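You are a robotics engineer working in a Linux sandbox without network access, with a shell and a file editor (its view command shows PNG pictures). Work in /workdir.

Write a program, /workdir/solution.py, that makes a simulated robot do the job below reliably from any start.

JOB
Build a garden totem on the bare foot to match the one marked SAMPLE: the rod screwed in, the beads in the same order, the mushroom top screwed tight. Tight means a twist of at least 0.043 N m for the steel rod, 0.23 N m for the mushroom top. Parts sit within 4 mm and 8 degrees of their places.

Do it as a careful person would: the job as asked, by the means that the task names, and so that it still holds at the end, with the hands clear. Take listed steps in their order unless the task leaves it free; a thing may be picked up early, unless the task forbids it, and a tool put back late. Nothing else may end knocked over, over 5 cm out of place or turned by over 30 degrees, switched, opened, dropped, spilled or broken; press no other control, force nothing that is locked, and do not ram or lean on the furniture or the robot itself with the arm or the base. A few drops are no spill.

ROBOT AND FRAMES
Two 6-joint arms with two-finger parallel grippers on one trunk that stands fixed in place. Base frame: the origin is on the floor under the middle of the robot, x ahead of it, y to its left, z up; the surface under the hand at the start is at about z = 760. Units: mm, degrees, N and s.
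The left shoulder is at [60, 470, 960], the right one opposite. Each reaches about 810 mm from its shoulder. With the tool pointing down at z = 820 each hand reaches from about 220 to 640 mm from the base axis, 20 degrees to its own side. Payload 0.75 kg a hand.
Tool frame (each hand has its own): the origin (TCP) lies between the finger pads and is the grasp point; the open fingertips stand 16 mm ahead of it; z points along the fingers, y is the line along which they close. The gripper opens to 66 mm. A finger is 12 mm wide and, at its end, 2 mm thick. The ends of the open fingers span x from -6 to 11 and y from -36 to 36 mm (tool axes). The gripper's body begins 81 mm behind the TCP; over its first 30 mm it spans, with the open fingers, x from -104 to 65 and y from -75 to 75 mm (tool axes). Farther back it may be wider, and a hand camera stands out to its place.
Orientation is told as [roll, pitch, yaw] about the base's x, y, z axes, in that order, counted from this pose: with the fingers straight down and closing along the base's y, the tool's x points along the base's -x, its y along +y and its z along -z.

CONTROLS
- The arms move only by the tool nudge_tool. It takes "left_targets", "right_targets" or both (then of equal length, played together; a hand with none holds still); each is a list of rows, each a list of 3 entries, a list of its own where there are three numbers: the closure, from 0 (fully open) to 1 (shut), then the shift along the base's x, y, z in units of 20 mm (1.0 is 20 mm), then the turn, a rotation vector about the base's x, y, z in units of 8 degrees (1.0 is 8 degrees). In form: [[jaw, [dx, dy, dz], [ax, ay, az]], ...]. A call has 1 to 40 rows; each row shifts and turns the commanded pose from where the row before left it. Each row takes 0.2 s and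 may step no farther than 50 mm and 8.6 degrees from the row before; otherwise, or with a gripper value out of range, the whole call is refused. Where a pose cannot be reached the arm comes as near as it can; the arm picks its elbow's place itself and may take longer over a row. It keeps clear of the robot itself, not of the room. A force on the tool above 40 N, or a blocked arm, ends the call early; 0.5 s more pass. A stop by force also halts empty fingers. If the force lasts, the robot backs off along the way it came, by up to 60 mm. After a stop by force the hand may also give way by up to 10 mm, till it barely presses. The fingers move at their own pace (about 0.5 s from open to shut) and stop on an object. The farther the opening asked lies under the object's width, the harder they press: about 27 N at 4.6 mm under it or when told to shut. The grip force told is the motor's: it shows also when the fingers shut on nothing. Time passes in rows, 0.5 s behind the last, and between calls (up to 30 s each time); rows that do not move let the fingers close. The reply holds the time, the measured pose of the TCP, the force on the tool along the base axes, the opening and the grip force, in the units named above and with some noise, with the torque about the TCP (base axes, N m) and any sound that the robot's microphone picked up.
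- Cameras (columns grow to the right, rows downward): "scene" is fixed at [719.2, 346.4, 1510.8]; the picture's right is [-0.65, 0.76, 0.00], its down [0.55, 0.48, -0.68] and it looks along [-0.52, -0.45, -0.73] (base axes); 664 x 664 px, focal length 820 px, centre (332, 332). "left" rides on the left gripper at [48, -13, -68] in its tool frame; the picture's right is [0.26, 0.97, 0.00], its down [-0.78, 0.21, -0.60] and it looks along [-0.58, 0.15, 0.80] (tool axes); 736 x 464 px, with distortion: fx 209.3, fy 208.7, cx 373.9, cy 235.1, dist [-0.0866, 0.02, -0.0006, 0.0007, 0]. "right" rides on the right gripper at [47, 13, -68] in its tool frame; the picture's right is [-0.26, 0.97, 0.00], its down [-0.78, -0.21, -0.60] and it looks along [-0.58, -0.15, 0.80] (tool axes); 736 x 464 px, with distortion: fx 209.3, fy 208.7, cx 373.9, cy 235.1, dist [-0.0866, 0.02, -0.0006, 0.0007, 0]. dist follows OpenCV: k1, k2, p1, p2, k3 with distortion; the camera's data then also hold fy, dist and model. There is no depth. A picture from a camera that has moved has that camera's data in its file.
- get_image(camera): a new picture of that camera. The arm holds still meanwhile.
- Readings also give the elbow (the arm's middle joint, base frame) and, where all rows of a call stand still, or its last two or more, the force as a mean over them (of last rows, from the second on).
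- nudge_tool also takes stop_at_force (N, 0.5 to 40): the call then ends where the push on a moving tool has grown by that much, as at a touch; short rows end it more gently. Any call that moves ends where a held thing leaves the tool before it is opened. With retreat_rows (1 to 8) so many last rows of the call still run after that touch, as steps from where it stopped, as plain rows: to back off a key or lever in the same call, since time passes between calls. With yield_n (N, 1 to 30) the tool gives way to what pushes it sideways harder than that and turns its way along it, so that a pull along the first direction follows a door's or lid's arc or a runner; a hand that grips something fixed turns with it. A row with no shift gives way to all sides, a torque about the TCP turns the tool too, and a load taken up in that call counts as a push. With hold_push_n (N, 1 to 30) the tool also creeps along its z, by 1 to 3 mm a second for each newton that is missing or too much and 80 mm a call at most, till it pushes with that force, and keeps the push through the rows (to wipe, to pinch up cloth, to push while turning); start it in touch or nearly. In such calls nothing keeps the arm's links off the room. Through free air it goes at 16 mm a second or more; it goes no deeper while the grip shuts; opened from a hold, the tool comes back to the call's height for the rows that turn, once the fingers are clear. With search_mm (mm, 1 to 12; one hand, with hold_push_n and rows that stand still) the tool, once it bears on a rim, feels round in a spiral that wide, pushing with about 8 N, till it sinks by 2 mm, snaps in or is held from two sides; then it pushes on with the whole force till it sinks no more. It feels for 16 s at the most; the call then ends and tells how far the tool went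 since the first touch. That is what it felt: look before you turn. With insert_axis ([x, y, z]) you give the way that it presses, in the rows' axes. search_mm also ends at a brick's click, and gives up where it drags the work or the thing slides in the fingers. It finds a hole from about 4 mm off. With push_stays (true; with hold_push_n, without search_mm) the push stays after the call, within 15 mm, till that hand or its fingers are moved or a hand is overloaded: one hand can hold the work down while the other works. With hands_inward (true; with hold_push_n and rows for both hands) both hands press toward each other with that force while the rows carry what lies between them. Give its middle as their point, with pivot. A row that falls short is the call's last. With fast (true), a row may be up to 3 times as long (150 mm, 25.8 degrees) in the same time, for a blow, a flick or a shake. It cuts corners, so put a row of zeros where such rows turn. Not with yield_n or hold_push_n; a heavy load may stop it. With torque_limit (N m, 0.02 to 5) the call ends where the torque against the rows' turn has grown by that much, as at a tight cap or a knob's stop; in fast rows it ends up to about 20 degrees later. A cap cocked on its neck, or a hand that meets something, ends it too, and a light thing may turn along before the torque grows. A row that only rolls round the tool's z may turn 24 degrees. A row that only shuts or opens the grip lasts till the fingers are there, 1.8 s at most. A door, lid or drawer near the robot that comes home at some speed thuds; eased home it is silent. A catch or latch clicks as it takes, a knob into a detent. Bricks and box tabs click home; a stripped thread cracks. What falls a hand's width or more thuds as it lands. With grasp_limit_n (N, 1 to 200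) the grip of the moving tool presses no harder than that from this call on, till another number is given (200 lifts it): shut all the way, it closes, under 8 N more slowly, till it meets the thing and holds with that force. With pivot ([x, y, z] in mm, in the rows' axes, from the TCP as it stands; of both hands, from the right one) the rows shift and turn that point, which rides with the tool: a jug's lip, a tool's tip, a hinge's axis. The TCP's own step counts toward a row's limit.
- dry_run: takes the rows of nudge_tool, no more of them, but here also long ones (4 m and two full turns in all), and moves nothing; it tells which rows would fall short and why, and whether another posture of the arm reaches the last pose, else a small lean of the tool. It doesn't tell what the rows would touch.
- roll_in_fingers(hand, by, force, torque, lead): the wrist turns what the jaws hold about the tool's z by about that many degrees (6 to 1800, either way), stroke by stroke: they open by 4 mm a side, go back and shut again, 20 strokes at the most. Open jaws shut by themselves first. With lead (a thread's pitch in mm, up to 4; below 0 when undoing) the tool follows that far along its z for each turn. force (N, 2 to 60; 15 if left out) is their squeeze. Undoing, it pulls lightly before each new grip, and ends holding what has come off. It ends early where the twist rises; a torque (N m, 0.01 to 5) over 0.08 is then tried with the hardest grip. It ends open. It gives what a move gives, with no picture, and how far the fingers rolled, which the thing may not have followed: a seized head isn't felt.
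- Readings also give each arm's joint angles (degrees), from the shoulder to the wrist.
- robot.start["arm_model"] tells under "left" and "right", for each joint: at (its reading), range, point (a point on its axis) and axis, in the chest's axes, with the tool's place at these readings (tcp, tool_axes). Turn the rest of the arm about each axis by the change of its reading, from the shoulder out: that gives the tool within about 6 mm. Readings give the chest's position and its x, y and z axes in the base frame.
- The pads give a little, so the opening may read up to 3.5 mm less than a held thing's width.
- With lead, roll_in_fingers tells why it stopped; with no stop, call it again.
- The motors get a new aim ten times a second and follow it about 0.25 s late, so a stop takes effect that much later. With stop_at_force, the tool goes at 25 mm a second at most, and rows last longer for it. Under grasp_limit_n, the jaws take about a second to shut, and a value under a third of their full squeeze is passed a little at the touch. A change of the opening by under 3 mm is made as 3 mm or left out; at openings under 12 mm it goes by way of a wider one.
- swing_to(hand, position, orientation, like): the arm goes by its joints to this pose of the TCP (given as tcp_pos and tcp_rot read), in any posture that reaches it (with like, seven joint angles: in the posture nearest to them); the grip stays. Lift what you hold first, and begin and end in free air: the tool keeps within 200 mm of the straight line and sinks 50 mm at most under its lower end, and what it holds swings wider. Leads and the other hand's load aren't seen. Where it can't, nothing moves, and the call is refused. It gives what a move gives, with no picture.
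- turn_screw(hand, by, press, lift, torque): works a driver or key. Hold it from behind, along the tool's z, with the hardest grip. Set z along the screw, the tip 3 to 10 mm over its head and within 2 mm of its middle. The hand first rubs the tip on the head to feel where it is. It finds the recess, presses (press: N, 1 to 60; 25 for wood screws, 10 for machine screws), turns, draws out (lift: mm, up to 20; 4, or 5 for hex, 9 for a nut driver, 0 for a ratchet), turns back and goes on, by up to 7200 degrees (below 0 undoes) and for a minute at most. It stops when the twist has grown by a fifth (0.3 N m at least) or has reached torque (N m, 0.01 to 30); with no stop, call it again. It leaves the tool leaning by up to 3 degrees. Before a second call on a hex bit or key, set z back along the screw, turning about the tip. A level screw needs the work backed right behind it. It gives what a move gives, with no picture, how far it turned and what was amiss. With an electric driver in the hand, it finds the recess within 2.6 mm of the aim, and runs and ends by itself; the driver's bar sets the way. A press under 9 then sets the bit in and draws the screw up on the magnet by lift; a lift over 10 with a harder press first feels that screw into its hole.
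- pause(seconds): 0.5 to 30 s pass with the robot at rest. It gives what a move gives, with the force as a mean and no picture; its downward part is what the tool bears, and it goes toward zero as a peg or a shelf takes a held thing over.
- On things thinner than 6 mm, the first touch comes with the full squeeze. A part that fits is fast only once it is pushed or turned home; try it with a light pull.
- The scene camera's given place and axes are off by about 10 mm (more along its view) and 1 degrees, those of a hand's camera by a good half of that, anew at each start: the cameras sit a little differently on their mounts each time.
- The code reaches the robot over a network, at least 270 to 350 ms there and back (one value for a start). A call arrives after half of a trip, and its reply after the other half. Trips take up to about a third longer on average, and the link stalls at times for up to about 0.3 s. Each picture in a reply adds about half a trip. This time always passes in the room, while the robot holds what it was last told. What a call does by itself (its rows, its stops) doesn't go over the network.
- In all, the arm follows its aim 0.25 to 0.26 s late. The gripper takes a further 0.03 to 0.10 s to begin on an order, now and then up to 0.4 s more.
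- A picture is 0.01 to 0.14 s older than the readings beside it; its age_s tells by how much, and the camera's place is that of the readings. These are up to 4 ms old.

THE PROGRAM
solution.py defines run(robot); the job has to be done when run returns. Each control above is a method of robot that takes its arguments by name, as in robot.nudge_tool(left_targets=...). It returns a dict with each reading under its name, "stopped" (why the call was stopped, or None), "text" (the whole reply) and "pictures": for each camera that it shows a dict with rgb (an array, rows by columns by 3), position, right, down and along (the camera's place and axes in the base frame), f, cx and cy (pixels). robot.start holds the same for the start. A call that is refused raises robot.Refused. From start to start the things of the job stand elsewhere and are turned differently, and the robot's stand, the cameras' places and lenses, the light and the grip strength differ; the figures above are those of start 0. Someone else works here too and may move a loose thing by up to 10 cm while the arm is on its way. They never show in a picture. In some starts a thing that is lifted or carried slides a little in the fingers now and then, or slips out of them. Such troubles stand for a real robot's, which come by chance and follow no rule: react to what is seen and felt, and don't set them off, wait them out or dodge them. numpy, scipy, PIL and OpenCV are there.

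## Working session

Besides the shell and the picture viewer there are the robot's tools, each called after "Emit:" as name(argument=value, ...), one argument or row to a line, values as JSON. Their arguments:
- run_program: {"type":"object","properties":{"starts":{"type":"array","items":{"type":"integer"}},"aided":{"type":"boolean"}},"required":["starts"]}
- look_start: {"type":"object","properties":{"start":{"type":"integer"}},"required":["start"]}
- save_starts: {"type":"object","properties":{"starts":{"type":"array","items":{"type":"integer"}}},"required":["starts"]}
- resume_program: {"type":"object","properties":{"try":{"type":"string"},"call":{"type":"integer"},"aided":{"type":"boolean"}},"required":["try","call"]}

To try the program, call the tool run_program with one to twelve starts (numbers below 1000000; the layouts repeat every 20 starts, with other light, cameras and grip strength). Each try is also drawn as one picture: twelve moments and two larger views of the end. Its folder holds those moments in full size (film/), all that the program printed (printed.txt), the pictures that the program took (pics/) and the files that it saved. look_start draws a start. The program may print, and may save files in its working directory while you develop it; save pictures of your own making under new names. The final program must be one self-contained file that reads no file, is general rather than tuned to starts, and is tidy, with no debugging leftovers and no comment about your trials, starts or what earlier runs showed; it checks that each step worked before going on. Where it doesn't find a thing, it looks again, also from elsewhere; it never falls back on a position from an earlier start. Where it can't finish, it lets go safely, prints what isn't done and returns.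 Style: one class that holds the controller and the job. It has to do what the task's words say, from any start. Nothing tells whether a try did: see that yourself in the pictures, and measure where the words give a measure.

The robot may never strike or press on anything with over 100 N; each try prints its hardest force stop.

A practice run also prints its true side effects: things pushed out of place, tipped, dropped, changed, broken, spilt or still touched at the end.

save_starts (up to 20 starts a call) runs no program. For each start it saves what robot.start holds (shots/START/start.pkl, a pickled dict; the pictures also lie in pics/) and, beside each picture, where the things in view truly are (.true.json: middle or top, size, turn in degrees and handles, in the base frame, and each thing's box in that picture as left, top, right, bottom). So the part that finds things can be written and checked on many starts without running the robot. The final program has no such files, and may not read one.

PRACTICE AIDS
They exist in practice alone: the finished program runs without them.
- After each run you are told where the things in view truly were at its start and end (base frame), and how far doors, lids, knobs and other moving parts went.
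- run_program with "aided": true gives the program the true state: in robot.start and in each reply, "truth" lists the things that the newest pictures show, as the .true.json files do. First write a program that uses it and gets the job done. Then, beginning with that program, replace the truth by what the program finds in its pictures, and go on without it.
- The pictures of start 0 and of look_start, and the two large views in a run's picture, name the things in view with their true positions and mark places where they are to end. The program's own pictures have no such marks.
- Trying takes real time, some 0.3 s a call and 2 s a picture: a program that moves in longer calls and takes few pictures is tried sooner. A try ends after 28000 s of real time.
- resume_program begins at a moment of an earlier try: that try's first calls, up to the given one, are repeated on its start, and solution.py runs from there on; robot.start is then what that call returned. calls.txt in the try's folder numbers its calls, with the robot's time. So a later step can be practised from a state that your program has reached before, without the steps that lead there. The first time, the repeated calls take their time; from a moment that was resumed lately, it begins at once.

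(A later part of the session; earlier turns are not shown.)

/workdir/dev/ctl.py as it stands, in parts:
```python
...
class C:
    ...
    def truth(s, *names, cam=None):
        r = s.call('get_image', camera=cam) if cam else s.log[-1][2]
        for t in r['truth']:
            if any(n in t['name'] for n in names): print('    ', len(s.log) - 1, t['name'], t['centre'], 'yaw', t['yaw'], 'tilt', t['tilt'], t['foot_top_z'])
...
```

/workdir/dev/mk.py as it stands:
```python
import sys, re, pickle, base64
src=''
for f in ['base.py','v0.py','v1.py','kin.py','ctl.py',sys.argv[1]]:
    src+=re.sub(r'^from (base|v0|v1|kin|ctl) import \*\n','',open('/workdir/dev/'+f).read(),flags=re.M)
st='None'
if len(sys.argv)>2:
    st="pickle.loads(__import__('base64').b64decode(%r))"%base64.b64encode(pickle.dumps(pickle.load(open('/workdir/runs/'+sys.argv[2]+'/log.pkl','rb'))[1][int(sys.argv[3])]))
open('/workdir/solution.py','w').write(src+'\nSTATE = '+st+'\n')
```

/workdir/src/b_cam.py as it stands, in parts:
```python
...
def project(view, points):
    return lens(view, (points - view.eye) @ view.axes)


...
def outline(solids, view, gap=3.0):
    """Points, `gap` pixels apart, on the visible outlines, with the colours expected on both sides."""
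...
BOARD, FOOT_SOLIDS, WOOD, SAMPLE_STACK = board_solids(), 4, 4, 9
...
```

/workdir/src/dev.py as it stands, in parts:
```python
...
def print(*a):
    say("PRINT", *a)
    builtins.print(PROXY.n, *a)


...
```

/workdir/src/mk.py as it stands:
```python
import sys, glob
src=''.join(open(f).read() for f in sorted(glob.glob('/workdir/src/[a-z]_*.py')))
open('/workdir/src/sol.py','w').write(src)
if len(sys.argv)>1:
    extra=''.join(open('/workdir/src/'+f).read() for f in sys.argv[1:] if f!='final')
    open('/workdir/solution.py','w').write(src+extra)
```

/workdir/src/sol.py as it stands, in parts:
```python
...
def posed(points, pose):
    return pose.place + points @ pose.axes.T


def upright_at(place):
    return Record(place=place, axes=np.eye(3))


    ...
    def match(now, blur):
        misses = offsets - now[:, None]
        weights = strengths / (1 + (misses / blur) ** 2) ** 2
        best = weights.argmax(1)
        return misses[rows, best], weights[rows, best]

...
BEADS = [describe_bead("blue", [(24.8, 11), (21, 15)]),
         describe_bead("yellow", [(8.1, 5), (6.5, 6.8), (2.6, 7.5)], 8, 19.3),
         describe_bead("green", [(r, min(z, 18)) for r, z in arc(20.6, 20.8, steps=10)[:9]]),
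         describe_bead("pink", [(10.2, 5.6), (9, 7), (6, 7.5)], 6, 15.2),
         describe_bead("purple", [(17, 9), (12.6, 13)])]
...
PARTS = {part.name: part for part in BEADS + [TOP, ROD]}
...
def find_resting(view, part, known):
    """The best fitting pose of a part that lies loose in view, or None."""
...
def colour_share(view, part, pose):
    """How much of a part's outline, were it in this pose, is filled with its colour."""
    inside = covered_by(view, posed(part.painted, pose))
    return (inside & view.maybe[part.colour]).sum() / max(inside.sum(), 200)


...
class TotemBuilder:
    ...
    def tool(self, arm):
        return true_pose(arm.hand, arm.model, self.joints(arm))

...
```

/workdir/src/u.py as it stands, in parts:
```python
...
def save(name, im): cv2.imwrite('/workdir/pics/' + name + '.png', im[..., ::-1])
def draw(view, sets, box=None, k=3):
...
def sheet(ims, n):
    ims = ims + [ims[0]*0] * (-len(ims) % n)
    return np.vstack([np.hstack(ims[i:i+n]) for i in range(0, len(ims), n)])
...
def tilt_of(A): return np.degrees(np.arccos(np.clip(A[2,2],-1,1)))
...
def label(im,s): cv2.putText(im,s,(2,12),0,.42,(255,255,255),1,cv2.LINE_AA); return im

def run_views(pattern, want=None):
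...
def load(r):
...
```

Emit:
run_program(
  starts=[212,213,214,215,216,217,218,219,222,224,227,229],
  aided=true,
)

```text
start 212: the program ran to its end; ended at 765 s after 427 calls; force stops 0; side effects: none; picture: runs/034_start212/film.png
truly, at the start (base frame, mm): blue bead middle [323.0, 215.0, 782.0], turned 130.0 degrees; yellow bead middle [344.0, 96.0, 778.0], turned 158.0 degrees; green bead middle [351.0, -105.0, 788.0], turned -94.0 degrees; pink bead middle [559.0, 347.0, 774.0], turned -3.0 degrees; purple bead middle [430.0, -81.0, 783.0], turned -153.0 degrees; steel rod middle [465.0, 15.0, 842.0], turned -90.0 degrees; mushroom top middle [518.0, 209.0, 790.0], turned 74.0 degrees; sample totem middle [507.0, -85.0, 866.0], turned -90.0 degrees; bare totem foot middle [475.0, 100.0, 785.0], turned -90.0 degrees; totem board middle [445.0, 100.0, 780.0], turned -90.0 degrees
truly, at the end (base frame, mm): blue bead middle [475.0, 100.0, 815.0], turned -92.0 degrees; yellow bead middle [475.0, 99.0, 838.0], turned 174.0 degrees; green bead middle [475.0, 99.0, 863.0], turned -103.0 degrees; pink bead middle [475.0, 100.0, 889.0], turned -96.0 degrees; purple bead middle [476.0, 99.0, 909.0], turned -162.0 degrees; mushroom top middle [476.0, 99.0, 942.0], turned -27.0 degrees
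363 Trouble: the left arm doesn't get where it should

start 213: the program ran to its end; ended at 1148 s after 567 calls; force stops 0; side effects: none; picture: runs/034_start213/film.png
truly, at the start (base frame, mm): blue bead middle [520.0, -38.0, 785.0], turned 10.0 degrees; yellow bead middle [451.0, 125.0, 768.0], turned 1.0 degrees; green bead middle [511.0, -130.0, 788.0], turned 46.0 degrees; pink bead middle [417.0, -93.0, 776.0], turned 42.0 degrees; purple bead middle [584.0, -288.0, 773.0], turned 37.0 degrees; steel rod middle [672.0, -155.0, 842.0], turned -45.0 degrees; mushroom top middle [346.0, 50.0, 780.0], turned -104.0 degrees; bare totem foot middle [619.0, -88.0, 785.0], turned -45.0 degrees; phone middle [619.0, 242.0, 765.0], turned -81.0 degrees; totem board middle [598.0, -109.0, 780.0], turned -45.0 degrees
truly, at the end (base frame, mm): blue bead middle [619.0, -86.0, 815.0], turned 46.0 degrees; yellow bead middle [619.0, -86.0, 838.0], turned -100.0 degrees; green bead middle [619.0, -87.0, 863.0], turned 112.0 degrees; pink bead middle [619.0, -87.0, 889.0], turned 179.0 degrees; purple bead middle [619.0, -87.0, 909.0], turned 24.0 degrees; steel rod middle [620.0, -87.0, 862.0], turned -35.0 degrees; mushroom top middle [620.0, -87.0, 942.0], turned -161.0 degrees

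start 214: the program ran to its end; ended at 893 s after 446 calls; force stops 0; side effects: none; picture: runs/034_start214/film.png
truly, at the start (base frame, mm): blue bead middle [372.0, -32.0, 781.0], turned 61.0 degrees; yellow bead middle [373.0, 318.0, 768.0], turned -120.0 degrees; green bead middle [463.0, -209.0, 778.0], turned 92.0 degrees; pink bead middle [437.0, 138.0, 778.0], turned -8.0 degrees; purple bead middle [404.0, -162.0, 783.0], turned 52.0 degrees; steel rod middle [515.0, -35.0, 842.0], turned -90.0 degrees; mushroom top middle [530.0, 200.0, 790.0], turned 168.0 degrees; sample totem middle [557.0, -135.0, 866.0], turned -90.0 degrees; totem board middle [495.0, 50.0, 780.0], turned -90.0 degrees; bare totem foot middle [525.0, 50.0, 785.0], turned -90.0 degrees
truly, at the end (base frame, mm): blue bead middle [525.0, 49.0, 815.0], turned 164.0 degrees; yellow bead middle [526.0, 50.0, 838.0], turned 98.0 degrees; green bead middle [526.0, 50.0, 863.0], turned 6.0 degrees; pink bead middle [526.0, 49.0, 889.0], turned 30.0 degrees; purple bead middle [526.0, 49.0, 909.0], turned 68.0 degrees; mushroom top middle [525.0, 50.0, 942.0], turned 44.0 degrees

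start 215: the program ran to its end; ended at 816 s after 459 calls; force stops 0; side effects: none; picture: runs/034_start215/film.png
truly, at the start (base frame, mm): blue bead middle [270.0, -115.0, 781.0], turned 17.0 degrees; yellow bead middle [418.0, 150.0, 778.0], turned 135.0 degrees; green bead middle [477.0, -33.0, 788.0], turned -153.0 degrees; pink bead middle [465.0, 260.0, 778.0], turned 30.0 degrees; purple bead middle [498.0, 128.0, 783.0], turned 85.0 degrees; steel rod middle [415.0, -35.0, 842.0], turned -90.0 degrees; mushroom top middle [309.0, 10.0, 790.0], turned -51.0 degrees; sample totem middle [457.0, -135.0, 866.0], turned -90.0 degrees; bare totem foot middle [425.0, 50.0, 785.0], turned -90.0 degrees; totem board middle [395.0, 50.0, 780.0], turned -90.0 degrees; phone middle [659.0, 283.0, 765.0], turned -126.0 degrees; braided cord middle [683.0, -360.0, 766.0]; painted plate middle [699.0, -18.0, 771.0], turned -90.0 degrees
truly, at the end (base frame, mm): blue bead middle [425.0, 49.0, 815.0], turned 98.0 degrees; yellow bead middle [425.0, 49.0, 838.0], turned 146.0 degrees; green bead middle [426.0, 49.0, 863.0], turned 179.0 degrees; pink bead middle [426.0, 50.0, 889.0], turned 26.0 degrees; purple bead middle [426.0, 49.0, 909.0], turned 144.0 degrees; mushroom top middle [425.0, 49.0, 942.0], turned -117.0 degrees

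start 216: the program ran to its end; ended at 1224 s after 558 calls; force stops 0; side effects: none; picture: runs/034_start216/film.png
truly, at the start (base frame, mm): blue bead middle [392.0, -211.0, 775.0], turned 66.0 degrees; yellow bead middle [591.0, -32.0, 778.0], turned -83.0 degrees; green bead middle [401.0, -43.0, 788.0], turned -156.0 degrees; pink bead middle [432.0, 75.0, 778.0], turned 106.0 degrees; purple bead middle [353.0, 85.0, 773.0], turned 170.0 degrees; steel rod middle [515.0, -35.0, 842.0], turned -90.0 degrees; mushroom top middle [542.0, 201.0, 790.0], turned 13.0 degrees; sample totem middle [557.0, -135.0, 866.0], turned -90.0 degrees; totem board middle [495.0, 50.0, 780.0], turned -90.0 degrees; bare totem foot middle [525.0, 50.0, 785.0], turned -90.0 degrees
truly, at the end (base frame, mm): blue bead middle [392.0, -211.0, 775.0], turned 66.0 degrees; yellow bead middle [591.0, -32.0, 778.0], turned -83.0 degrees; green bead middle [401.0, -43.0, 788.0], turned -156.0 degrees; pink bead middle [432.0, 75.0, 778.0], turned 106.0 degrees; purple bead middle [353.0, 85.0, 773.0], turned 170.0 degrees; steel rod middle [525.0, 50.0, 862.0], turned -90.0 degrees; mushroom top middle [542.0, 201.0, 790.0], turned 13.0 degrees
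247 Trouble: the blue bead doesn't keep still
308 Trouble: the blue bead doesn't keep still
371 Trouble: the blue bead doesn't keep still
433 Trouble: the blue bead doesn't keep still
493 Trouble: the blue bead doesn't keep still
555 Trouble: the blue bead doesn't keep still
555 Not done: threading the blue bead, threading the yellow bead, threading the green bead, threading the pink bead, threading the purple bead, setting the top on the rod, screwing the top tight

start 217: the program ran to its end; ended at 917 s after 459 calls; force stops 0; side effects: none; picture: runs/034_start217/film.png
truly, at the start (base frame, mm): blue bead middle [380.0, -9.0, 785.0], turned -143.0 degrees; yellow bead middle [561.0, 151.0, 776.0], turned -71.0 degrees; green bead middle [370.0, -108.0, 788.0], turned -104.0 degrees; pink bead middle [340.0, 303.0, 773.0], turned 85.0 degrees; purple bead middle [366.0, 98.0, 783.0], turned 127.0 degrees; steel rod middle [465.0, -35.0, 842.0], turned -90.0 degrees; mushroom top middle [436.0, 251.0, 790.0], turned -152.0 degrees; sample totem middle [507.0, -135.0, 866.0], turned -90.0 degrees; bare totem foot middle [475.0, 50.0, 785.0], turned -90.0 degrees; totem board middle [445.0, 50.0, 780.0], turned -90.0 degrees
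truly, at the end (base frame, mm): blue bead middle [476.0, 50.0, 815.0], turned -161.0 degrees; yellow bead middle [476.0, 51.0, 838.0], turned -86.0 degrees; green bead middle [475.0, 51.0, 863.0], turned -68.0 degrees; pink bead middle [476.0, 51.0, 889.0], turned -80.0 degrees; purple bead middle [476.0, 51.0, 909.0], turned 131.0 degrees; mushroom top middle [476.0, 50.0, 942.0], turned 136.0 degrees

start 218: the program ran to its end; ended at 948 s after 547 calls; force stops 0; side effects: none; picture: runs/034_start218/film.png
truly, at the start (base frame, mm): blue bead middle [295.0, -80.0, 785.0], turned 80.0 degrees; yellow bead middle [365.0, 55.0, 778.0], turned 179.0 degrees; green bead middle [474.0, -141.0, 788.0], turned 84.0 degrees; pink bead middle [349.0, 211.0, 768.0], turned -41.0 degrees; purple bead middle [264.0, 96.0, 773.0], turned 149.0 degrees; steel rod middle [415.0, -135.0, 842.0], turned -90.0 degrees; mushroom top middle [566.0, 131.0, 781.0], turned -69.0 degrees; bare totem foot middle [425.0, -50.0, 785.0], turned -90.0 degrees; totem board middle [395.0, -50.0, 780.0], turned -90.0 degrees; sample totem middle [457.0, -235.0, 866.0], turned -90.0 degrees; phone middle [659.0, 183.0, 765.0], turned -126.0 degrees
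truly, at the end (base frame, mm): blue bead middle [425.0, -50.0, 815.0], turned 68.0 degrees; yellow bead middle [425.0, -51.0, 838.0], turned 169.0 degrees; green bead middle [425.0, -51.0, 863.0], turned -179.0 degrees; pink bead middle [425.0, -49.0, 889.0], turned 176.0 degrees; purple bead middle [426.0, -50.0, 909.0], turned 96.0 degrees; mushroom top middle [426.0, -50.0, 942.0], turned -105.0 degrees; sample totem middle [457.0, -235.0, 866.0], turned -90.0 degrees

start 219: the program ran to its end; ended at 1252 s after 620 calls; force stops 0; side effects: none; picture: runs/034_start219/film.png
truly, at the start (base frame, mm): blue bead middle [614.0, -295.0, 782.0], turned -63.0 degrees; yellow bead middle [544.0, -25.0, 778.0], turned -71.0 degrees; green bead middle [528.0, -163.0, 788.0], turned -105.0 degrees; pink bead middle [333.0, 26.0, 768.0], turned -122.0 degrees; purple bead middle [443.0, -141.0, 773.0], turned -92.0 degrees; steel rod middle [672.0, -156.0, 842.0], turned -45.0 degrees; mushroom top middle [480.0, 77.0, 790.0], turned 172.0 degrees; totem board middle [598.0, -110.0, 780.0], turned -45.0 degrees; bare totem foot middle [619.0, -88.0, 785.0], turned -45.0 degrees; phone middle [619.0, 242.0, 765.0], turned -81.0 degrees; sample totem middle [772.0, -197.0, 866.0], turned -45.0 degrees
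truly, at the end (base frame, mm): blue bead middle [621.0, -87.0, 815.0], turned 51.0 degrees; yellow bead middle [622.0, -86.0, 838.0], turned -65.0 degrees; green bead middle [621.0, -87.0, 863.0], turned -173.0 degrees; pink bead middle [621.0, -88.0, 889.0], turned 143.0 degrees; purple bead middle [621.0, -87.0, 909.0], turned -112.0 degrees; steel rod middle [621.0, -87.0, 862.0], turned -53.0 degrees; mushroom top middle [621.0, -87.0, 942.0], turned 102.0 degrees

start 222: the program ran to its end; ended at 701 s after 390 calls; force stops 0; side effects: none; picture: runs/034_start222/film.png
truly, at the start (base frame, mm): blue bead middle [262.0, 85.0, 785.0], turned 23.0 degrees; yellow bead middle [254.0, 208.0, 778.0], turned 34.0 degrees; green bead middle [256.0, -92.0, 788.0], turned -90.0 degrees; pink bead middle [348.0, 326.0, 778.0], turned 165.0 degrees; purple bead middle [413.0, 9.0, 783.0], turned -170.0 degrees; steel rod middle [365.0, 15.0, 842.0], turned -90.0 degrees; mushroom top middle [453.0, 183.0, 790.0], turned 75.0 degrees; sample totem middle [407.0, -85.0, 866.0], turned -90.0 degrees; bare totem foot middle [375.0, 100.0, 785.0], turned -90.0 degrees; totem board middle [345.0, 100.0, 780.0], turned -90.0 degrees; painted plate middle [649.0, 32.0, 771.0], turned -90.0 degrees
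truly, at the end (base frame, mm): blue bead middle [375.0, 100.0, 815.0], turned 35.0 degrees; yellow bead middle [375.0, 100.0, 838.0], turned 42.0 degrees; green bead middle [375.0, 101.0, 863.0], turned -67.0 degrees; pink bead middle [375.0, 99.0, 889.0], turned 142.0 degrees; purple bead middle [375.0, 99.0, 909.0], turned 174.0 degrees; mushroom top middle [375.0, 100.0, 942.0], turned -43.0 degrees; dusty tile middle [555.0, -550.0, 763.0], turned -104.0 degrees
184 Trouble: the blue bead doesn't show on the totem
303 Trouble: the purple bead doesn't show on the totem

start 224: the program ran to its end; ended at 963 s after 474 calls; force stops 0; side effects: none; picture: runs/034_start224/film.png
truly, at the start (base frame, mm): blue bead middle [380.0, -115.0, 785.0], turned -90.0 degrees; yellow bead middle [547.0, 184.0, 778.0], turned -47.0 degrees; green bead middle [317.0, 58.0, 780.0], turned 138.0 degrees; pink bead middle [384.0, 275.0, 768.0], turned -115.0 degrees; purple bead middle [374.0, -44.0, 783.0], turned 72.0 degrees; steel rod middle [465.0, -85.0, 842.0], turned -90.0 degrees; mushroom top middle [396.0, 98.0, 790.0], turned -19.0 degrees; sample totem middle [507.0, -185.0, 866.0], turned -90.0 degrees; bare totem foot middle [475.0, 0.0, 785.0], turned -90.0 degrees; totem board middle [445.0, 0.0, 780.0], turned -90.0 degrees; phone middle [709.0, 233.0, 765.0], turned -126.0 degrees
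truly, at the end (base frame, mm): blue bead middle [476.0, 1.0, 815.0], turned -77.0 degrees; yellow bead middle [476.0, 0.0, 838.0], turned -64.0 degrees; green bead middle [476.0, 1.0, 863.0], turned 121.0 degrees; pink bead middle [476.0, 1.0, 889.0], turned 97.0 degrees; purple bead middle [476.0, 0.0, 909.0], turned 74.0 degrees; mushroom top middle [476.0, 0.0, 942.0], turned -119.0 degrees

start 227: the program ran to its end; ended at 897 s after 456 calls; force stops 0; side effects: none; picture: runs/034_start227/film.png
truly, at the start (base frame, mm): blue bead middle [402.0, -65.0, 785.0], turned -94.0 degrees; yellow bead middle [555.0, 155.0, 778.0], turned -90.0 degrees; green bead middle [416.0, 46.0, 788.0], turned -88.0 degrees; pink bead middle [550.0, 341.0, 768.0], turned 26.0 degrees; purple bead middle [399.0, 156.0, 783.0], turned -176.0 degrees; steel rod middle [515.0, -35.0, 842.0], turned -90.0 degrees; mushroom top middle [475.0, 146.0, 790.0], turned -84.0 degrees; sample totem middle [557.0, -135.0, 866.0], turned -90.0 degrees; totem board middle [495.0, 50.0, 780.0], turned -90.0 degrees; bare totem foot middle [525.0, 50.0, 785.0], turned -90.0 degrees
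truly, at the end (base frame, mm): blue bead middle [526.0, 52.0, 815.0], turned -80.0 degrees; yellow bead middle [526.0, 51.0, 838.0], turned -102.0 degrees; green bead middle [527.0, 51.0, 863.0], turned -79.0 degrees; pink bead middle [526.0, 51.0, 889.0], turned 21.0 degrees; purple bead middle [526.0, 51.0, 909.0], turned 153.0 degrees; mushroom top middle [526.0, 50.0, 942.0], turned -150.0 degrees

start 229: the program ran to its end; ended at 991 s after 508 calls; force stops 0; side effects: none; picture: runs/034_start229/film.png
truly, at the start (base frame, mm): blue bead middle [439.0, -23.0, 785.0], turned -19.0 degrees; yellow bead middle [375.0, 160.0, 775.0], turned -100.0 degrees; green bead middle [468.0, -123.0, 788.0], turned 126.0 degrees; pink bead middle [507.0, 176.0, 778.0], turned -101.0 degrees; purple bead middle [362.0, -134.0, 773.0], turned 143.0 degrees; steel rod middle [515.0, -35.0, 842.0], turned -90.0 degrees; mushroom top middle [439.0, 70.0, 790.0], turned 1.0 degrees; totem board middle [495.0, 50.0, 780.0], turned -90.0 degrees; bare totem foot middle [525.0, 50.0, 785.0], turned -90.0 degrees; sample totem middle [557.0, -135.0, 866.0], turned -90.0 degrees
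truly, at the end (base frame, mm): blue bead middle [527.0, 50.0, 815.0], turned -50.0 degrees; yellow bead middle [526.0, 50.0, 838.0], turned -2.0 degrees; green bead middle [526.0, 50.0, 863.0], turned 140.0 degrees; pink bead middle [526.0, 50.0, 889.0], turned -108.0 degrees; purple bead middle [528.0, 51.0, 909.0], turned -173.0 degrees; mushroom top middle [527.0, 50.0, 942.0], turned -118.0 degrees
```

```bash
cd /workdir; python3 src/stats.py 034; sed -n '/STEP add blue/,$p' runs/034_start216/log.txt | grep -v "recover" | sed -E 's/foot \[[^]]*\] cpu [0-9.]+//; s/(gr|ye|pi|pu|mu) \[[^]]*\] t[0-9]+\/[0-9?]+ q[0-9.]+;? ?//g' | cut -c1-210 | head -24
```

```text
212 st:(3.1) rod[n13 sp 5.8/0.0 end 1:0.08 0:0.08 f200] gr:a2 top[n8 sp 5.0/5.0/0.9 end 84:-0.43 10:-0.42 f19]!
213 st:(3.0) rod[n36 sp 6.2/0.0 end 0:0.21 0:0.20 f200] ye:a2P2D(6.8,11.1) pu:a2 top[n20 sp 5.0/1.2 end 73:-0.53 2:-0.43 f19]
214 st:(3.4) rod[n22 sp 4.8/0.1 end 0:0.18 0:0.14 f200] top[n15 sp 4.7/0.2 end 94:-0.47 1:-0.47 f19]
215 st:(0.2,3.2) rod[n17 sp 5.1/3.1/0.0 end 0:0.10 0:0.09 f200] gr:H top[n8 sp 5.0/0.3 end 47:-0.25 36:-0.48 f19]
216 st:(3.1) rod[n26 sp 2.9/1.9/0.0 end 0:0.13 0:0.18 f200] bl:a36P6!!!!!!!
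217 st:(3.1) rod[n22 sp 3.3/1.0 end 0:0.12 0:0.14 f200] ye:(3.5,13.9) gr:a2 top[n15 sp 4.7/0.0 end 22:-0.20 19:-0.30 f19]
218 st:(3.1) rod[n12 sp 5.1/0.0 end 0:0.06 0:0.07 f200] ye:(2.9,3.4,2.7,11.9) pu:(-10.9,-9.7,12.5) mu:a5P3DD(1.8,6.8) top[n8 sp 4.8/0.7 end 47:-0.34 41:-0.48 f19]
219 st:(3.1) rod[n43 sp 5.7/0.0 end 0:0.17 0:0.14 f200] pu:(0.9,0.9,1.3,9.9) top[n25 sp 5.0/0.3 end 33:-0.30 2:-0.35 f19]
222 st:(2.9) rod[n14 sp 5.8/1.0 end 0:0.08 0:0.04 f200] bl:! pu:! top[n8 sp 5.0/0.9 end 52:-0.22 28:-0.38 f19]
224 st:(3.1) rod[n27 sp 2.7/1.6/1.1 end -1:0.12 0:0.10 f200] bl:H gr:a2 top[n15 sp 5.0/1.0 end 76:-0.37 14:-0.21 f19]
227 st:(3.2) rod[n23 sp 4.8/0.0 end 0:0.15 0:0.16 f200] ye:a2 top[n15 sp 4.5/0.5 end 33:-0.24 11:-0.21 f19]
229 st:(3.2) rod[n24 sp 5.5/0.0 end 0:0.16 0:0.18 f200] pu:a4P2D(3.6,11.5) top[n16 sp 4.8/0.9 end -1:-0.24 0:-0.12 f19]
 210   447 == STEP add blue bead
 210   447   grasp blue bead right pose pose([-133.  -260.2    5.2] z[-0.0, 0.0, 1.0] q0.63) true [-133. -261.    5.] t0 y66 q [ 47.7  52.1  69.9 -20.4  93.  150.7] lean 39 lack 0.0 ease 0.6
 214   461   look right q0.06 at [-130.8 -255.2   78.7] dq [-0.1  0.2  0.1 -1.  -0.5  1.9]  | bl [-0.8  3.1 -0.9] t0/0 q0.41
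 216   464   look right q0.06 at [-134.  -253.5   36.3] dq [ 0.1  0.1  0.2 -1.2 -0.5  3. ]  | 
 216   464   approach blue bead 0.20 -> None | true [-133. -261.    5.] t0 y66
 218   470   look right q0.47 at [-147.4 -288.   215.7] dq [ 0.2  0.2  0.2 -1.2 -0.6  3.2]  | bl [ 0.   0.4 -0.1] t0/0 q0.74; 
 218   470   view_spot [-133.8 -257.9    0. ] 300 0.09 -> view 
 218   470   grasp blue bead right pose pose([-133.  -260.6    4.9] z[-0.0, -0.0, 1.0] q0.74) true [-133. -261.    5.] t0 y66 q [ 47.   52.1  69.9 -19.   93.2 149.8] lean 39 lack 0.0 ease 0.6
 221   479   look right q0.05 at [-133.8 -257.8   75.7] dq [ 0.2  0.2  0.2 -1.2 -0.5  3.1]  | 
 221   479   approach blue bead 0.20 -> None | true [-133. -261.    5.] t0 y66
 223   485   look right q0.46 at [-146.5 -290.2  216.8] dq [ 0.2  0.3  0.3 -1.2 -0.7  3.2]  | bl [ 0.1  0.5 -0.1] t0/0 q0.68; 
 223   485   view_spot [-133.  -260.6    0. ] 300 0.09 -> view 
 223   485   grasp blue bead right pose pose([-132.9 -260.5    4.9] z[-0.0, -0.0, 1.0] q0.68) true [-133. -261.    5.] t0 y66 q [ 47.   52.   70.  -19.   93.1 149.9] lean 40 lack 0.0 ease 0.6
 226   494   look right q0.07 at [-133.3 -256.5   76.1] dq [ 0.2  0.3  0.3 -1.1 -0.6  3.1]  | bl [-0.5  4.9 -0.7] t0/0 q0.42
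 228   497   look right q0.06 at [-133.9 -252.6   36.8] dq [ 0.3  0.2  0.3 -1.1 -0.5  3.4]  | 
 228   497   approach blue bead 0.30 -> None | true [-133. -261.    5.] t0 y66
 230   503   look right q0.46 at [-147.3 -286.2  216.4] dq [ 0.3  0.3  0.3 -1.4 -0.7  3.5]  | bl [ 0.   0.7 -0.2] t0/0 q0.71; 
 230   503   view_spot [-133.5 -256.1    0. ] 300 0.09 -> view 
 230   503   grasp blue bead right pose pose([-133.  -260.3    4.8] z[-0.0, -0.0, 1.0] q0.71) true [-133. -261.    5.] t0 y66 q [ 46.9  52.1  69.9 -18.8  93.2 149.7] lean 40 lack 0.0 ease 0.6
 233   512   look right q0.05 at [-133.1 -258.7   75.5] dq [ 0.3  0.3  0.3 -1.3 -0.6  3.4]  | 
 233   512   approach blue bead 0.30 -> None | true [-133. -261.    5.] t0 y66
 235   518   look right q0.46 at [-147.7 -289.5  215.6] dq [ 0.3  0.3  0.3 -1.4 -0.7  3.4]  | bl [ 0.2  0.6 -0.2] t0/0 q0.68; 
 235   518   view_spot [-133.  -260.3    0. ] 300 0.09 -> view 
 235   518   grasp blue bead right pose pose([-132.8 -260.4    4.8] z[-0.0, -0.0, 1.0] q0.68) true [-133. -261.    5.] t0 y66 q [ 46.8  52.1  69.9 -18.8  93.2 149.6] lean 39 lack 0.0 ease 0.6
```

```bash
cd /workdir/src; cat > t47.py <<'EOF'
from u import *
R=run_views('034_start216', lambda r: r.n in (214,216,221))
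ims=[]
for r in R[:2]:
    v=load(r); T=r.truth['blue bead']; pose=upright_at(T['p'])
    e=outline(BOARD,v,6)
    ims.append(label(draw(v,[e.pixels,project(v,posed(BEADS[0].bulk,pose))],None,1),r.tag))
    print(r.tag, colour_share(v,BEADS[0],pose), r.white, len(e.points))
save('x',sheet(ims,2))
EOF
python3 mk.py; python3 t47.py; cat b_cam.py | sed -n '195,349p'
```

```text
034/216:214 0.8005226480836237 [157.52 151.65 138.46] 23
034/216:216 0.8018005729095621 [161.06 150.55 140.  ] 37

def finger_corners(opening, back=-22.0):
    """Both fingers in the tool's frame, from their tips to z = back."""
    share = (16 - back) / 38
    tip = box((-1.0, 8.8), (0.05, 1.95), (16,))
    root = tip + share * (box((-14.4, 16.6), (3.7, 18.4), (-22,)) - tip)
    finger = np.r_[tip, root] + Y * opening / 2
    return finger, finger * [1, -1, 1]


def find_mount(view, opening):
    """Corrects a view, told in the tool's frame, by where the dark fingers show in it."""
    fingers, light = [solid(corners) for corners in finger_corners(opening)], view.rgb.max(-1)
    shade = np.percentile(light[np.any([covered_by(view, body.corners) for body in fingers], 0)], 30)
    backdrop = np.clip((cv2.GaussianBlur(light, (0, 0), 1.0) / shade - 1.4) / 1.2, 0, 1).astype(np.float32)
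    spread = np.repeat([6, 0.01], 3)

    def finger_edges(step):
        found = outline(fingers, shifted(view, step))
        return subset(found, (found.points[:, 2] > -20) & (found.behind < 0))

    def sharpened(state):
        for reach, blurs in FIT_STAGES:
            edges = finger_edges(state)
            behind = cross_sections(backdrop, edges, reach)
            trust = (1 - behind[:, :-8]) * (0.2 + 0.8 * behind[:, 8:])
            steps = best_steps(slopes(cross_sections(light, edges, reach)), shade / 3, trust)
            state, _, weights = fit_edges(edges, steps, lambda x: project(shifted(view, x), edges.points), state,
                                          np.diag(spread ** 2), blurs)
        return weights.mean() - 0.002 * ((state / spread) ** 2).sum(), state

    some, shifts = subset(finger_edges(np.zeros(6)), slice(None, None, 4)), box(*[np.arange(-22.5, 23, 1.5)] * 3)
    pixels = project(view, some.points - shifts[:, None])
    inner, outer = (pick_up_colours(backdrop, pixels + step * some.normals) for step in (-3, 3))
    contrast, fits = (outer - inner).mean(1), []
    for _ in range(6):
        shift = shifts[contrast.argmax()]
        contrast[np.linalg.norm(shifts - shift, axis=1) < 4] = -1
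        fits.append(sharpened(np.r_[shift, 0, 0, 0]))
    return shifted(view, max(fits, key=lambda fit: fit[0])[1])


# The board

def board_solids():
    """The foot's four solids first, then the board's wood, then the rest."""
    rounded = np.concatenate([corner + lathe([(2.4, 0), (2.4, 15.6), (1.7, 17.3), (0.6, 18)], 8)
                              for corner in box((-37.5, 37.5), (-37.5, 37.5), (0,))])
    disc = lathe([(32, 18), (32, FOOT_HEIGHT - 0.2)])
    stack = lathe([(25, FOOT_HEIGHT), (26, 65), (25, 180), (12, SAMPLE_HEIGHT)], 16)
    solids = [solid(rounded, "stone"), solid(disc, "stone"),
              solid(lathe([(32, FOOT_HEIGHT - 0.2), (32, FOOT_HEIGHT)]), "stone", 0.5),
              solid(lathe([(4.35, 28.2), (4.35, 28.3)], 20), "hole", 5),
              solid(box(*zip(BOARD_MIN, BOARD_MAX), (-BOARD_THICKNESS, 0)), "wood"),
              solid(box((-400, 500), (-500, 500), (-20, -BOARD_THICKNESS)), "paper", edged=False),
              solid(box((-40.2, -15.9), (-228, -142.2), (0, 0.3)), "label"),
              solid(rounded + SAMPLE, "stone"), solid(disc + SAMPLE, "stone"), solid(stack + SAMPLE, edged=False),
              solid(box((-12.6, 12.6), (-12.6, 12.6), (0, 30)) + HOLDER, "brown")]
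    for corner in box((-1, 1), (-1, 1), (1,)):
        solids += [solid(box((13.1, 51), (41, 51), (0, 6.2)) * corner, "brown"),
                   solid(box((41, 51), (13.1, 41), (0, 6.2)) * corner, "brown")]
    return solids


BOARD, FOOT_SOLIDS, WOOD, SAMPLE_STACK = board_solids(), 4, 4, 9
ROD_SOCKETS = [BOARD[1].corners, BOARD[10].corners]


def measure_white(view):
    """The colour of the foot's grey in this picture, judged by the board's wood; None if little shows."""
    pixels = box(range(4, view.rgb.shape[1], 8), range(4, view.rgb.shape[0], 8), (0,))[:, :2]
    colours = pick_up_colours(view.rgb, pixels)[cast(BOARD, view.eye, rays(view, pixels))[0] == WOOD]
    red, green, blue = colours.T
    wood = colours[(red > 90) & (red > 1.2 * blue) & (red < 1.6 * green)]
    return np.median(wood, 0) / PAINT["wood"] if len(wood) > 40 else None


def board_edges(view, solids, gap=3.0, contrast=0.08):
    edges = outline(solids, view, gap)
    known = np.array([body.paint is not None for body in solids] + [False])[edges.behind]
    return subset(edges, known & (np.abs(edges.inside - edges.outside).max(1) > contrast))


def guess_board_poses(view, count=4):
    """Likely places and turns of the board, for a view told in the base frame."""
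    cell, reach = 4.0, 32
    xs, ys = np.arange(60, 900, cell), np.arange(-600, 600, cell)
    ground = box(xs, ys, (BOARD_LEVEL + 10,)).reshape(len(xs), len(ys), 3)
    pixels = project(view, ground)
    colours = pick_up_colours(cv2.GaussianBlur(view.rgb, (0, 0), 0.8), pixels)
    seen = in_picture(view, pixels) & (colours.max(-1) > 60)
    redness = np.where(seen, tone(colours / 170)[..., 1], np.median(tone(colours[seen] / 170)[:, 1]))
    patch = box(*[np.arange(-reach, reach + 1) * cell] * 2, (0,))
    ring = (np.linalg.norm(patch, axis=1) < 75).reshape(2 * reach + 1, -1)
    scores = []
    for yaw in np.arange(0, 90, 7.5) * DEG:
        paints = cast(BOARD[:WOOD + 1] + BOARD[-8:], 2000 * Z, unit(patch @ about_z(yaw) - 2000 * Z))[0]
        stone = (paints < FOOT_SOLIDS).reshape(ring.shape)
        pattern = (stone[ring].mean() - stone) * ring
        scores.append(cv2.filter2D(np.clip(redness, *np.percentile(redness[seen], [2, 80])), -1, pattern))
    best, yaws, guesses = np.max(scores, 0), np.argmax(scores, 0) * 7.5 * DEG, []
    for _ in range(count):
        spot = np.unravel_index(best.argmax(), best.shape)
        guesses += [np.r_[ground[spot][:2], BOARD_LEVEL, wrap(yaws[spot] + k * np.pi / 2)] for k in range(4)]
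        best[np.linalg.norm(ground - ground[spot], axis=-1) < 60] = -np.inf
    return guesses


def search_board(view, rounds=6):
    """A rough correction of a view that may be some degrees off, by random trials, and its merit."""
    edges = board_edges(view, BOARD, 4, 0.2)
    if len(edges.points) < 30:
        return np.zeros(6), 0.0
    inside, outside = tone(edges.inside), tone(edges.outside)
    tones = tone(cv2.GaussianBlur(view.rgb, (0, 0), 1.5) / view.white).astype(np.float32)
    chance, spread = np.random.default_rng(0), np.repeat([8, 0.06], 3)
    trials = chance.normal(size=(200 * rounds, 6)) * spread
    for _ in range(rounds):
        pixels = lens(view, (edges.points - view.eye - trials[:, None, :3]) @ (turn(trials[:, 3:]) @ view.axes))
        inner, outer = (pick_up_colours(tones, pixels + step * edges.normals) for step in (-3, 3))
        agreement = (alike(inner, inside, 0.25) * alike(outer, outside, 0.25)
                     - alike(inner, outside, 0.25) * alike(outer, inside, 0.25))
        merit = agreement.mean(1) - 0.002 * ((trials / spread) ** 2).sum(1)
        best = trials[np.argsort(-merit)[:25]]
        scatter = np.cov(best.T) * 0.4 + np.diag((spread * 0.05) ** 2)
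        trials = np.r_[best, best[chance.integers(0, 12, 300)] + chance.multivariate_normal(np.zeros(6), scatter, 300)]
    return best[0], merit.max()


def fit_board(view, solids, step, prior):
    """Fits the view's correction (six numbers) and the loose foot's shift and turn in its cleats (three)."""
    state, covariance, weights = np.r_[step, 0, 0, 0], prior, np.zeros(0)

    def pixels_for(x):
        on_foot = (edges.owner < FOOT_SOLIDS)[:, None]
        return project(shifted(view, x), np.where(on_foot, edges.points @ about_z(-x[8]) + x[6:] * FLAT, edges.points))

    for reach, blurs in FIT_STAGES:
        edges = board_edges(shifted(view, state), solids)
        if len(edges.points) < 10:
            break
        edges.pixels = pixels_for(state)
        sections = cross_sections(view.rgb, edges, reach) / view.white
        change = edges.outside - edges.inside
        change = unit(change - 0.7 * change.mean(1, keepdims=True))
        change -= 0.5 * change.mean(1, keepdims=True)
        tones = tone(sections)
        trust = (alike(tones[:, :-8], tone(edges.inside)[:, None], 0.25)
                 * alike(tones[:, 8:], tone(edges.outside)[:, None], 0.25))
        steps = best_steps(slopes((sections * change[:, None]).sum(-1)), 0.03, trust)
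        state, covariance, weights = fit_edges(edges, steps, pixels_for, state, prior, blurs)
        weights = weights[np.median(sections.max(-1), 1) > 0.35]
    return state, covariance, weights.sum() / (len(weights) + 40)
```

View /workdir/pics/x.png

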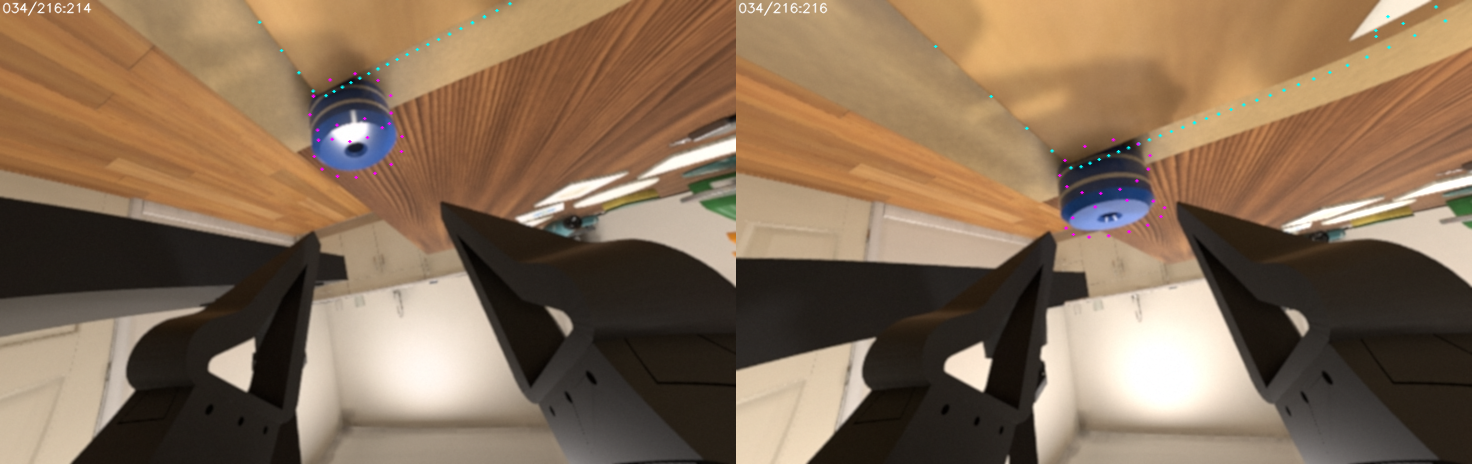

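```bash
cd /workdir/src; cat > t48.py <<'EOF'
from u import *
import re,sys
from multiprocessing import Pool
def job(d):
    L=open(d+'/log.txt').read().split('\n'); want={}; cur=None; k=0
    for l in L:
        m=re.match(r'\s*(\d+)\s+\d+\s+grasp (\w+ \w+)',l)
        if m: cur=m[2]; k=0
        elif '  approach' in l: cur=None
        elif cur and cur!='steel rod' and '  look ' in l:
            if not re.search(r'[|;] %s \['%cur[:2],l): want[int(l[:4])]=cur
    R=run_views(d.split('/')[-1]); out=[]
    for p,r in zip(R,R[1:]):
        if r.n in want and len(out)<8:
            part=PARTS[want[r.n]]; known=p.poses.get(part.name); T=r.truth.get(part.name)
            if not known or not T: continue
            known=Record(**known); v=load(r); f=find_resting(v,part,known)
            moved=np.linalg.norm(T['p']-known.place)
            out.append('%s %s z%d bq%.2f moved%d cs%.2f '%(r.tag,part.name[:2],r.tool['place'][2],r.quality,moved,colour_share(v,part,known))+('q%.2f d%.1f err%.1f t%d/%d'%(f.quality,np.linalg.norm(f.place-known.place),np.linalg.norm(f.place-T['p']),tilt_of(f.axes),T['tilt']) if f else 'none'))
    return out
if __name__=='__main__':
    D=sorted(glob.glob('/workdir/runs/029*')+glob.glob('/workdir/runs/03[34]*'))
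    for o in Pool(2).map(job,D,1):
        for l in o: print(l)
EOF
time python3 t48.py
```

```text
029/19:281 bl z22 bq0.32 moved2 cs0.87 q0.20 d7.2 err7.1 t71/23
029/19:376 pi z10 bq0.02 moved3 cs0.95 none
029/19:401 pu z151 bq0.40 moved2 cs0.94 none
029/19:408 pu z10 bq0.32 moved2 cs0.84 q0.13 d6.9 err8.4 t57/0
029/50:168 bl z22 bq0.29 moved0 cs0.87 q0.30 d12.0 err12.0 t42/0
029/67:185 bl z22 bq0.28 moved0 cs0.87 q0.24 d6.5 err6.0 t0/0
029/69:390 pu z148 bq0.50 moved0 cs0.97 none
029/69:398 pu z9 bq0.33 moved2 cs0.80 q0.17 d9.6 err8.0 t93/0
029/73:245 bl z46 bq0.53 moved1 cs0.88 q0.27 d0.2 err1.6 t0/0
029/73:248 bl z21 bq0.35 moved1 cs0.82 q0.25 d0.9 err2.3 t0/0
029/76:195 bl z78 bq0.01 moved0 cs0.67 q0.36 d5.0 err5.5 t0/0
029/76:204 bl z12 bq0.28 moved0 cs0.80 q0.29 d10.8 err10.9 t0/0
029/76:231 ye z160 bq0.27 moved0 cs0.90 none
029/76:239 ye z18 bq0.28 moved0 cs0.80 q0.21 d0.7 err0.7 t0/0
029/76:300 pi z46 bq0.40 moved49 cs0.00 q0.41 d50.8 err1.7 t0/0
033/205:206 bl z18 bq0.34 moved1 cs0.91 q0.31 d7.9 err7.4 t15/15
033/206:423 mu z50 bq0.43 moved0 cs0.97 q0.32 d0.2 err0.8 t0/0
034/213:249 bl z21 bq0.41 moved1 cs0.85 q0.20 d2.3 err3.9 t0/0
034/213:351 gr z24 bq0.34 moved0 cs0.90 q0.24 d1.8 err1.8 t0/0
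034/214:317 pu z19 bq0.35 moved1 cs0.85 q0.34 d5.0 err4.9 t0/0
034/216:216 bl z36 bq0.06 moved3 cs0.79 q0.22 d11.3 err8.8 t30/0
034/216:221 bl z75 bq0.05 moved0 cs0.79 q0.40 d3.8 err4.2 t0/0
034/216:228 bl z36 bq0.06 moved5 cs0.79 q0.18 d1.6 err6.1 t0/0
034/216:233 bl z75 bq0.05 moved0 cs0.78 q0.40 d4.4 err5.1 t0/0
034/216:240 bl z35 bq0.06 moved4 cs0.86 q0.18 d5.6 err6.7 t0/0
034/216:242 bl z9 bq0.02 moved4 cs0.76 q0.13 d9.6 err7.7 t21/0
034/216:247 bl z77 bq0.06 moved0 cs0.78 q0.41 d3.8 err4.4 t0/0
034/216:258 bl z36 bq0.35 moved1 cs0.82 q0.18 d6.6 err7.9 t0/0
034/218:392 mu z16 bq0.19 moved1 cs0.73 q0.27 d1.1 err1.8 t124/131
034/218:423 mu z27 bq0.29 moved1 cs0.91 q0.29 d0.4 err1.3 t49/49
034/219:395 pu z151 bq0.40 moved3 cs0.91 none
034/227:195 bl z21 bq0.28 moved1 cs0.86 q0.17 d14.1 err13.2 t0/0
034/227:221 ye z44 bq0.11 moved79 cs0.00 none
034/229:253 gr z47 bq0.42 moved0 cs0.93 q0.29 d2.0 err2.0 t0/0
034/229:316 pu z151 bq0.49 moved0 cs0.95 none
034/229:328 pu z150 bq0.50 moved1 cs0.98 none
real	0m3.045s
user	0m5.472s
sys	0m0.225s
```

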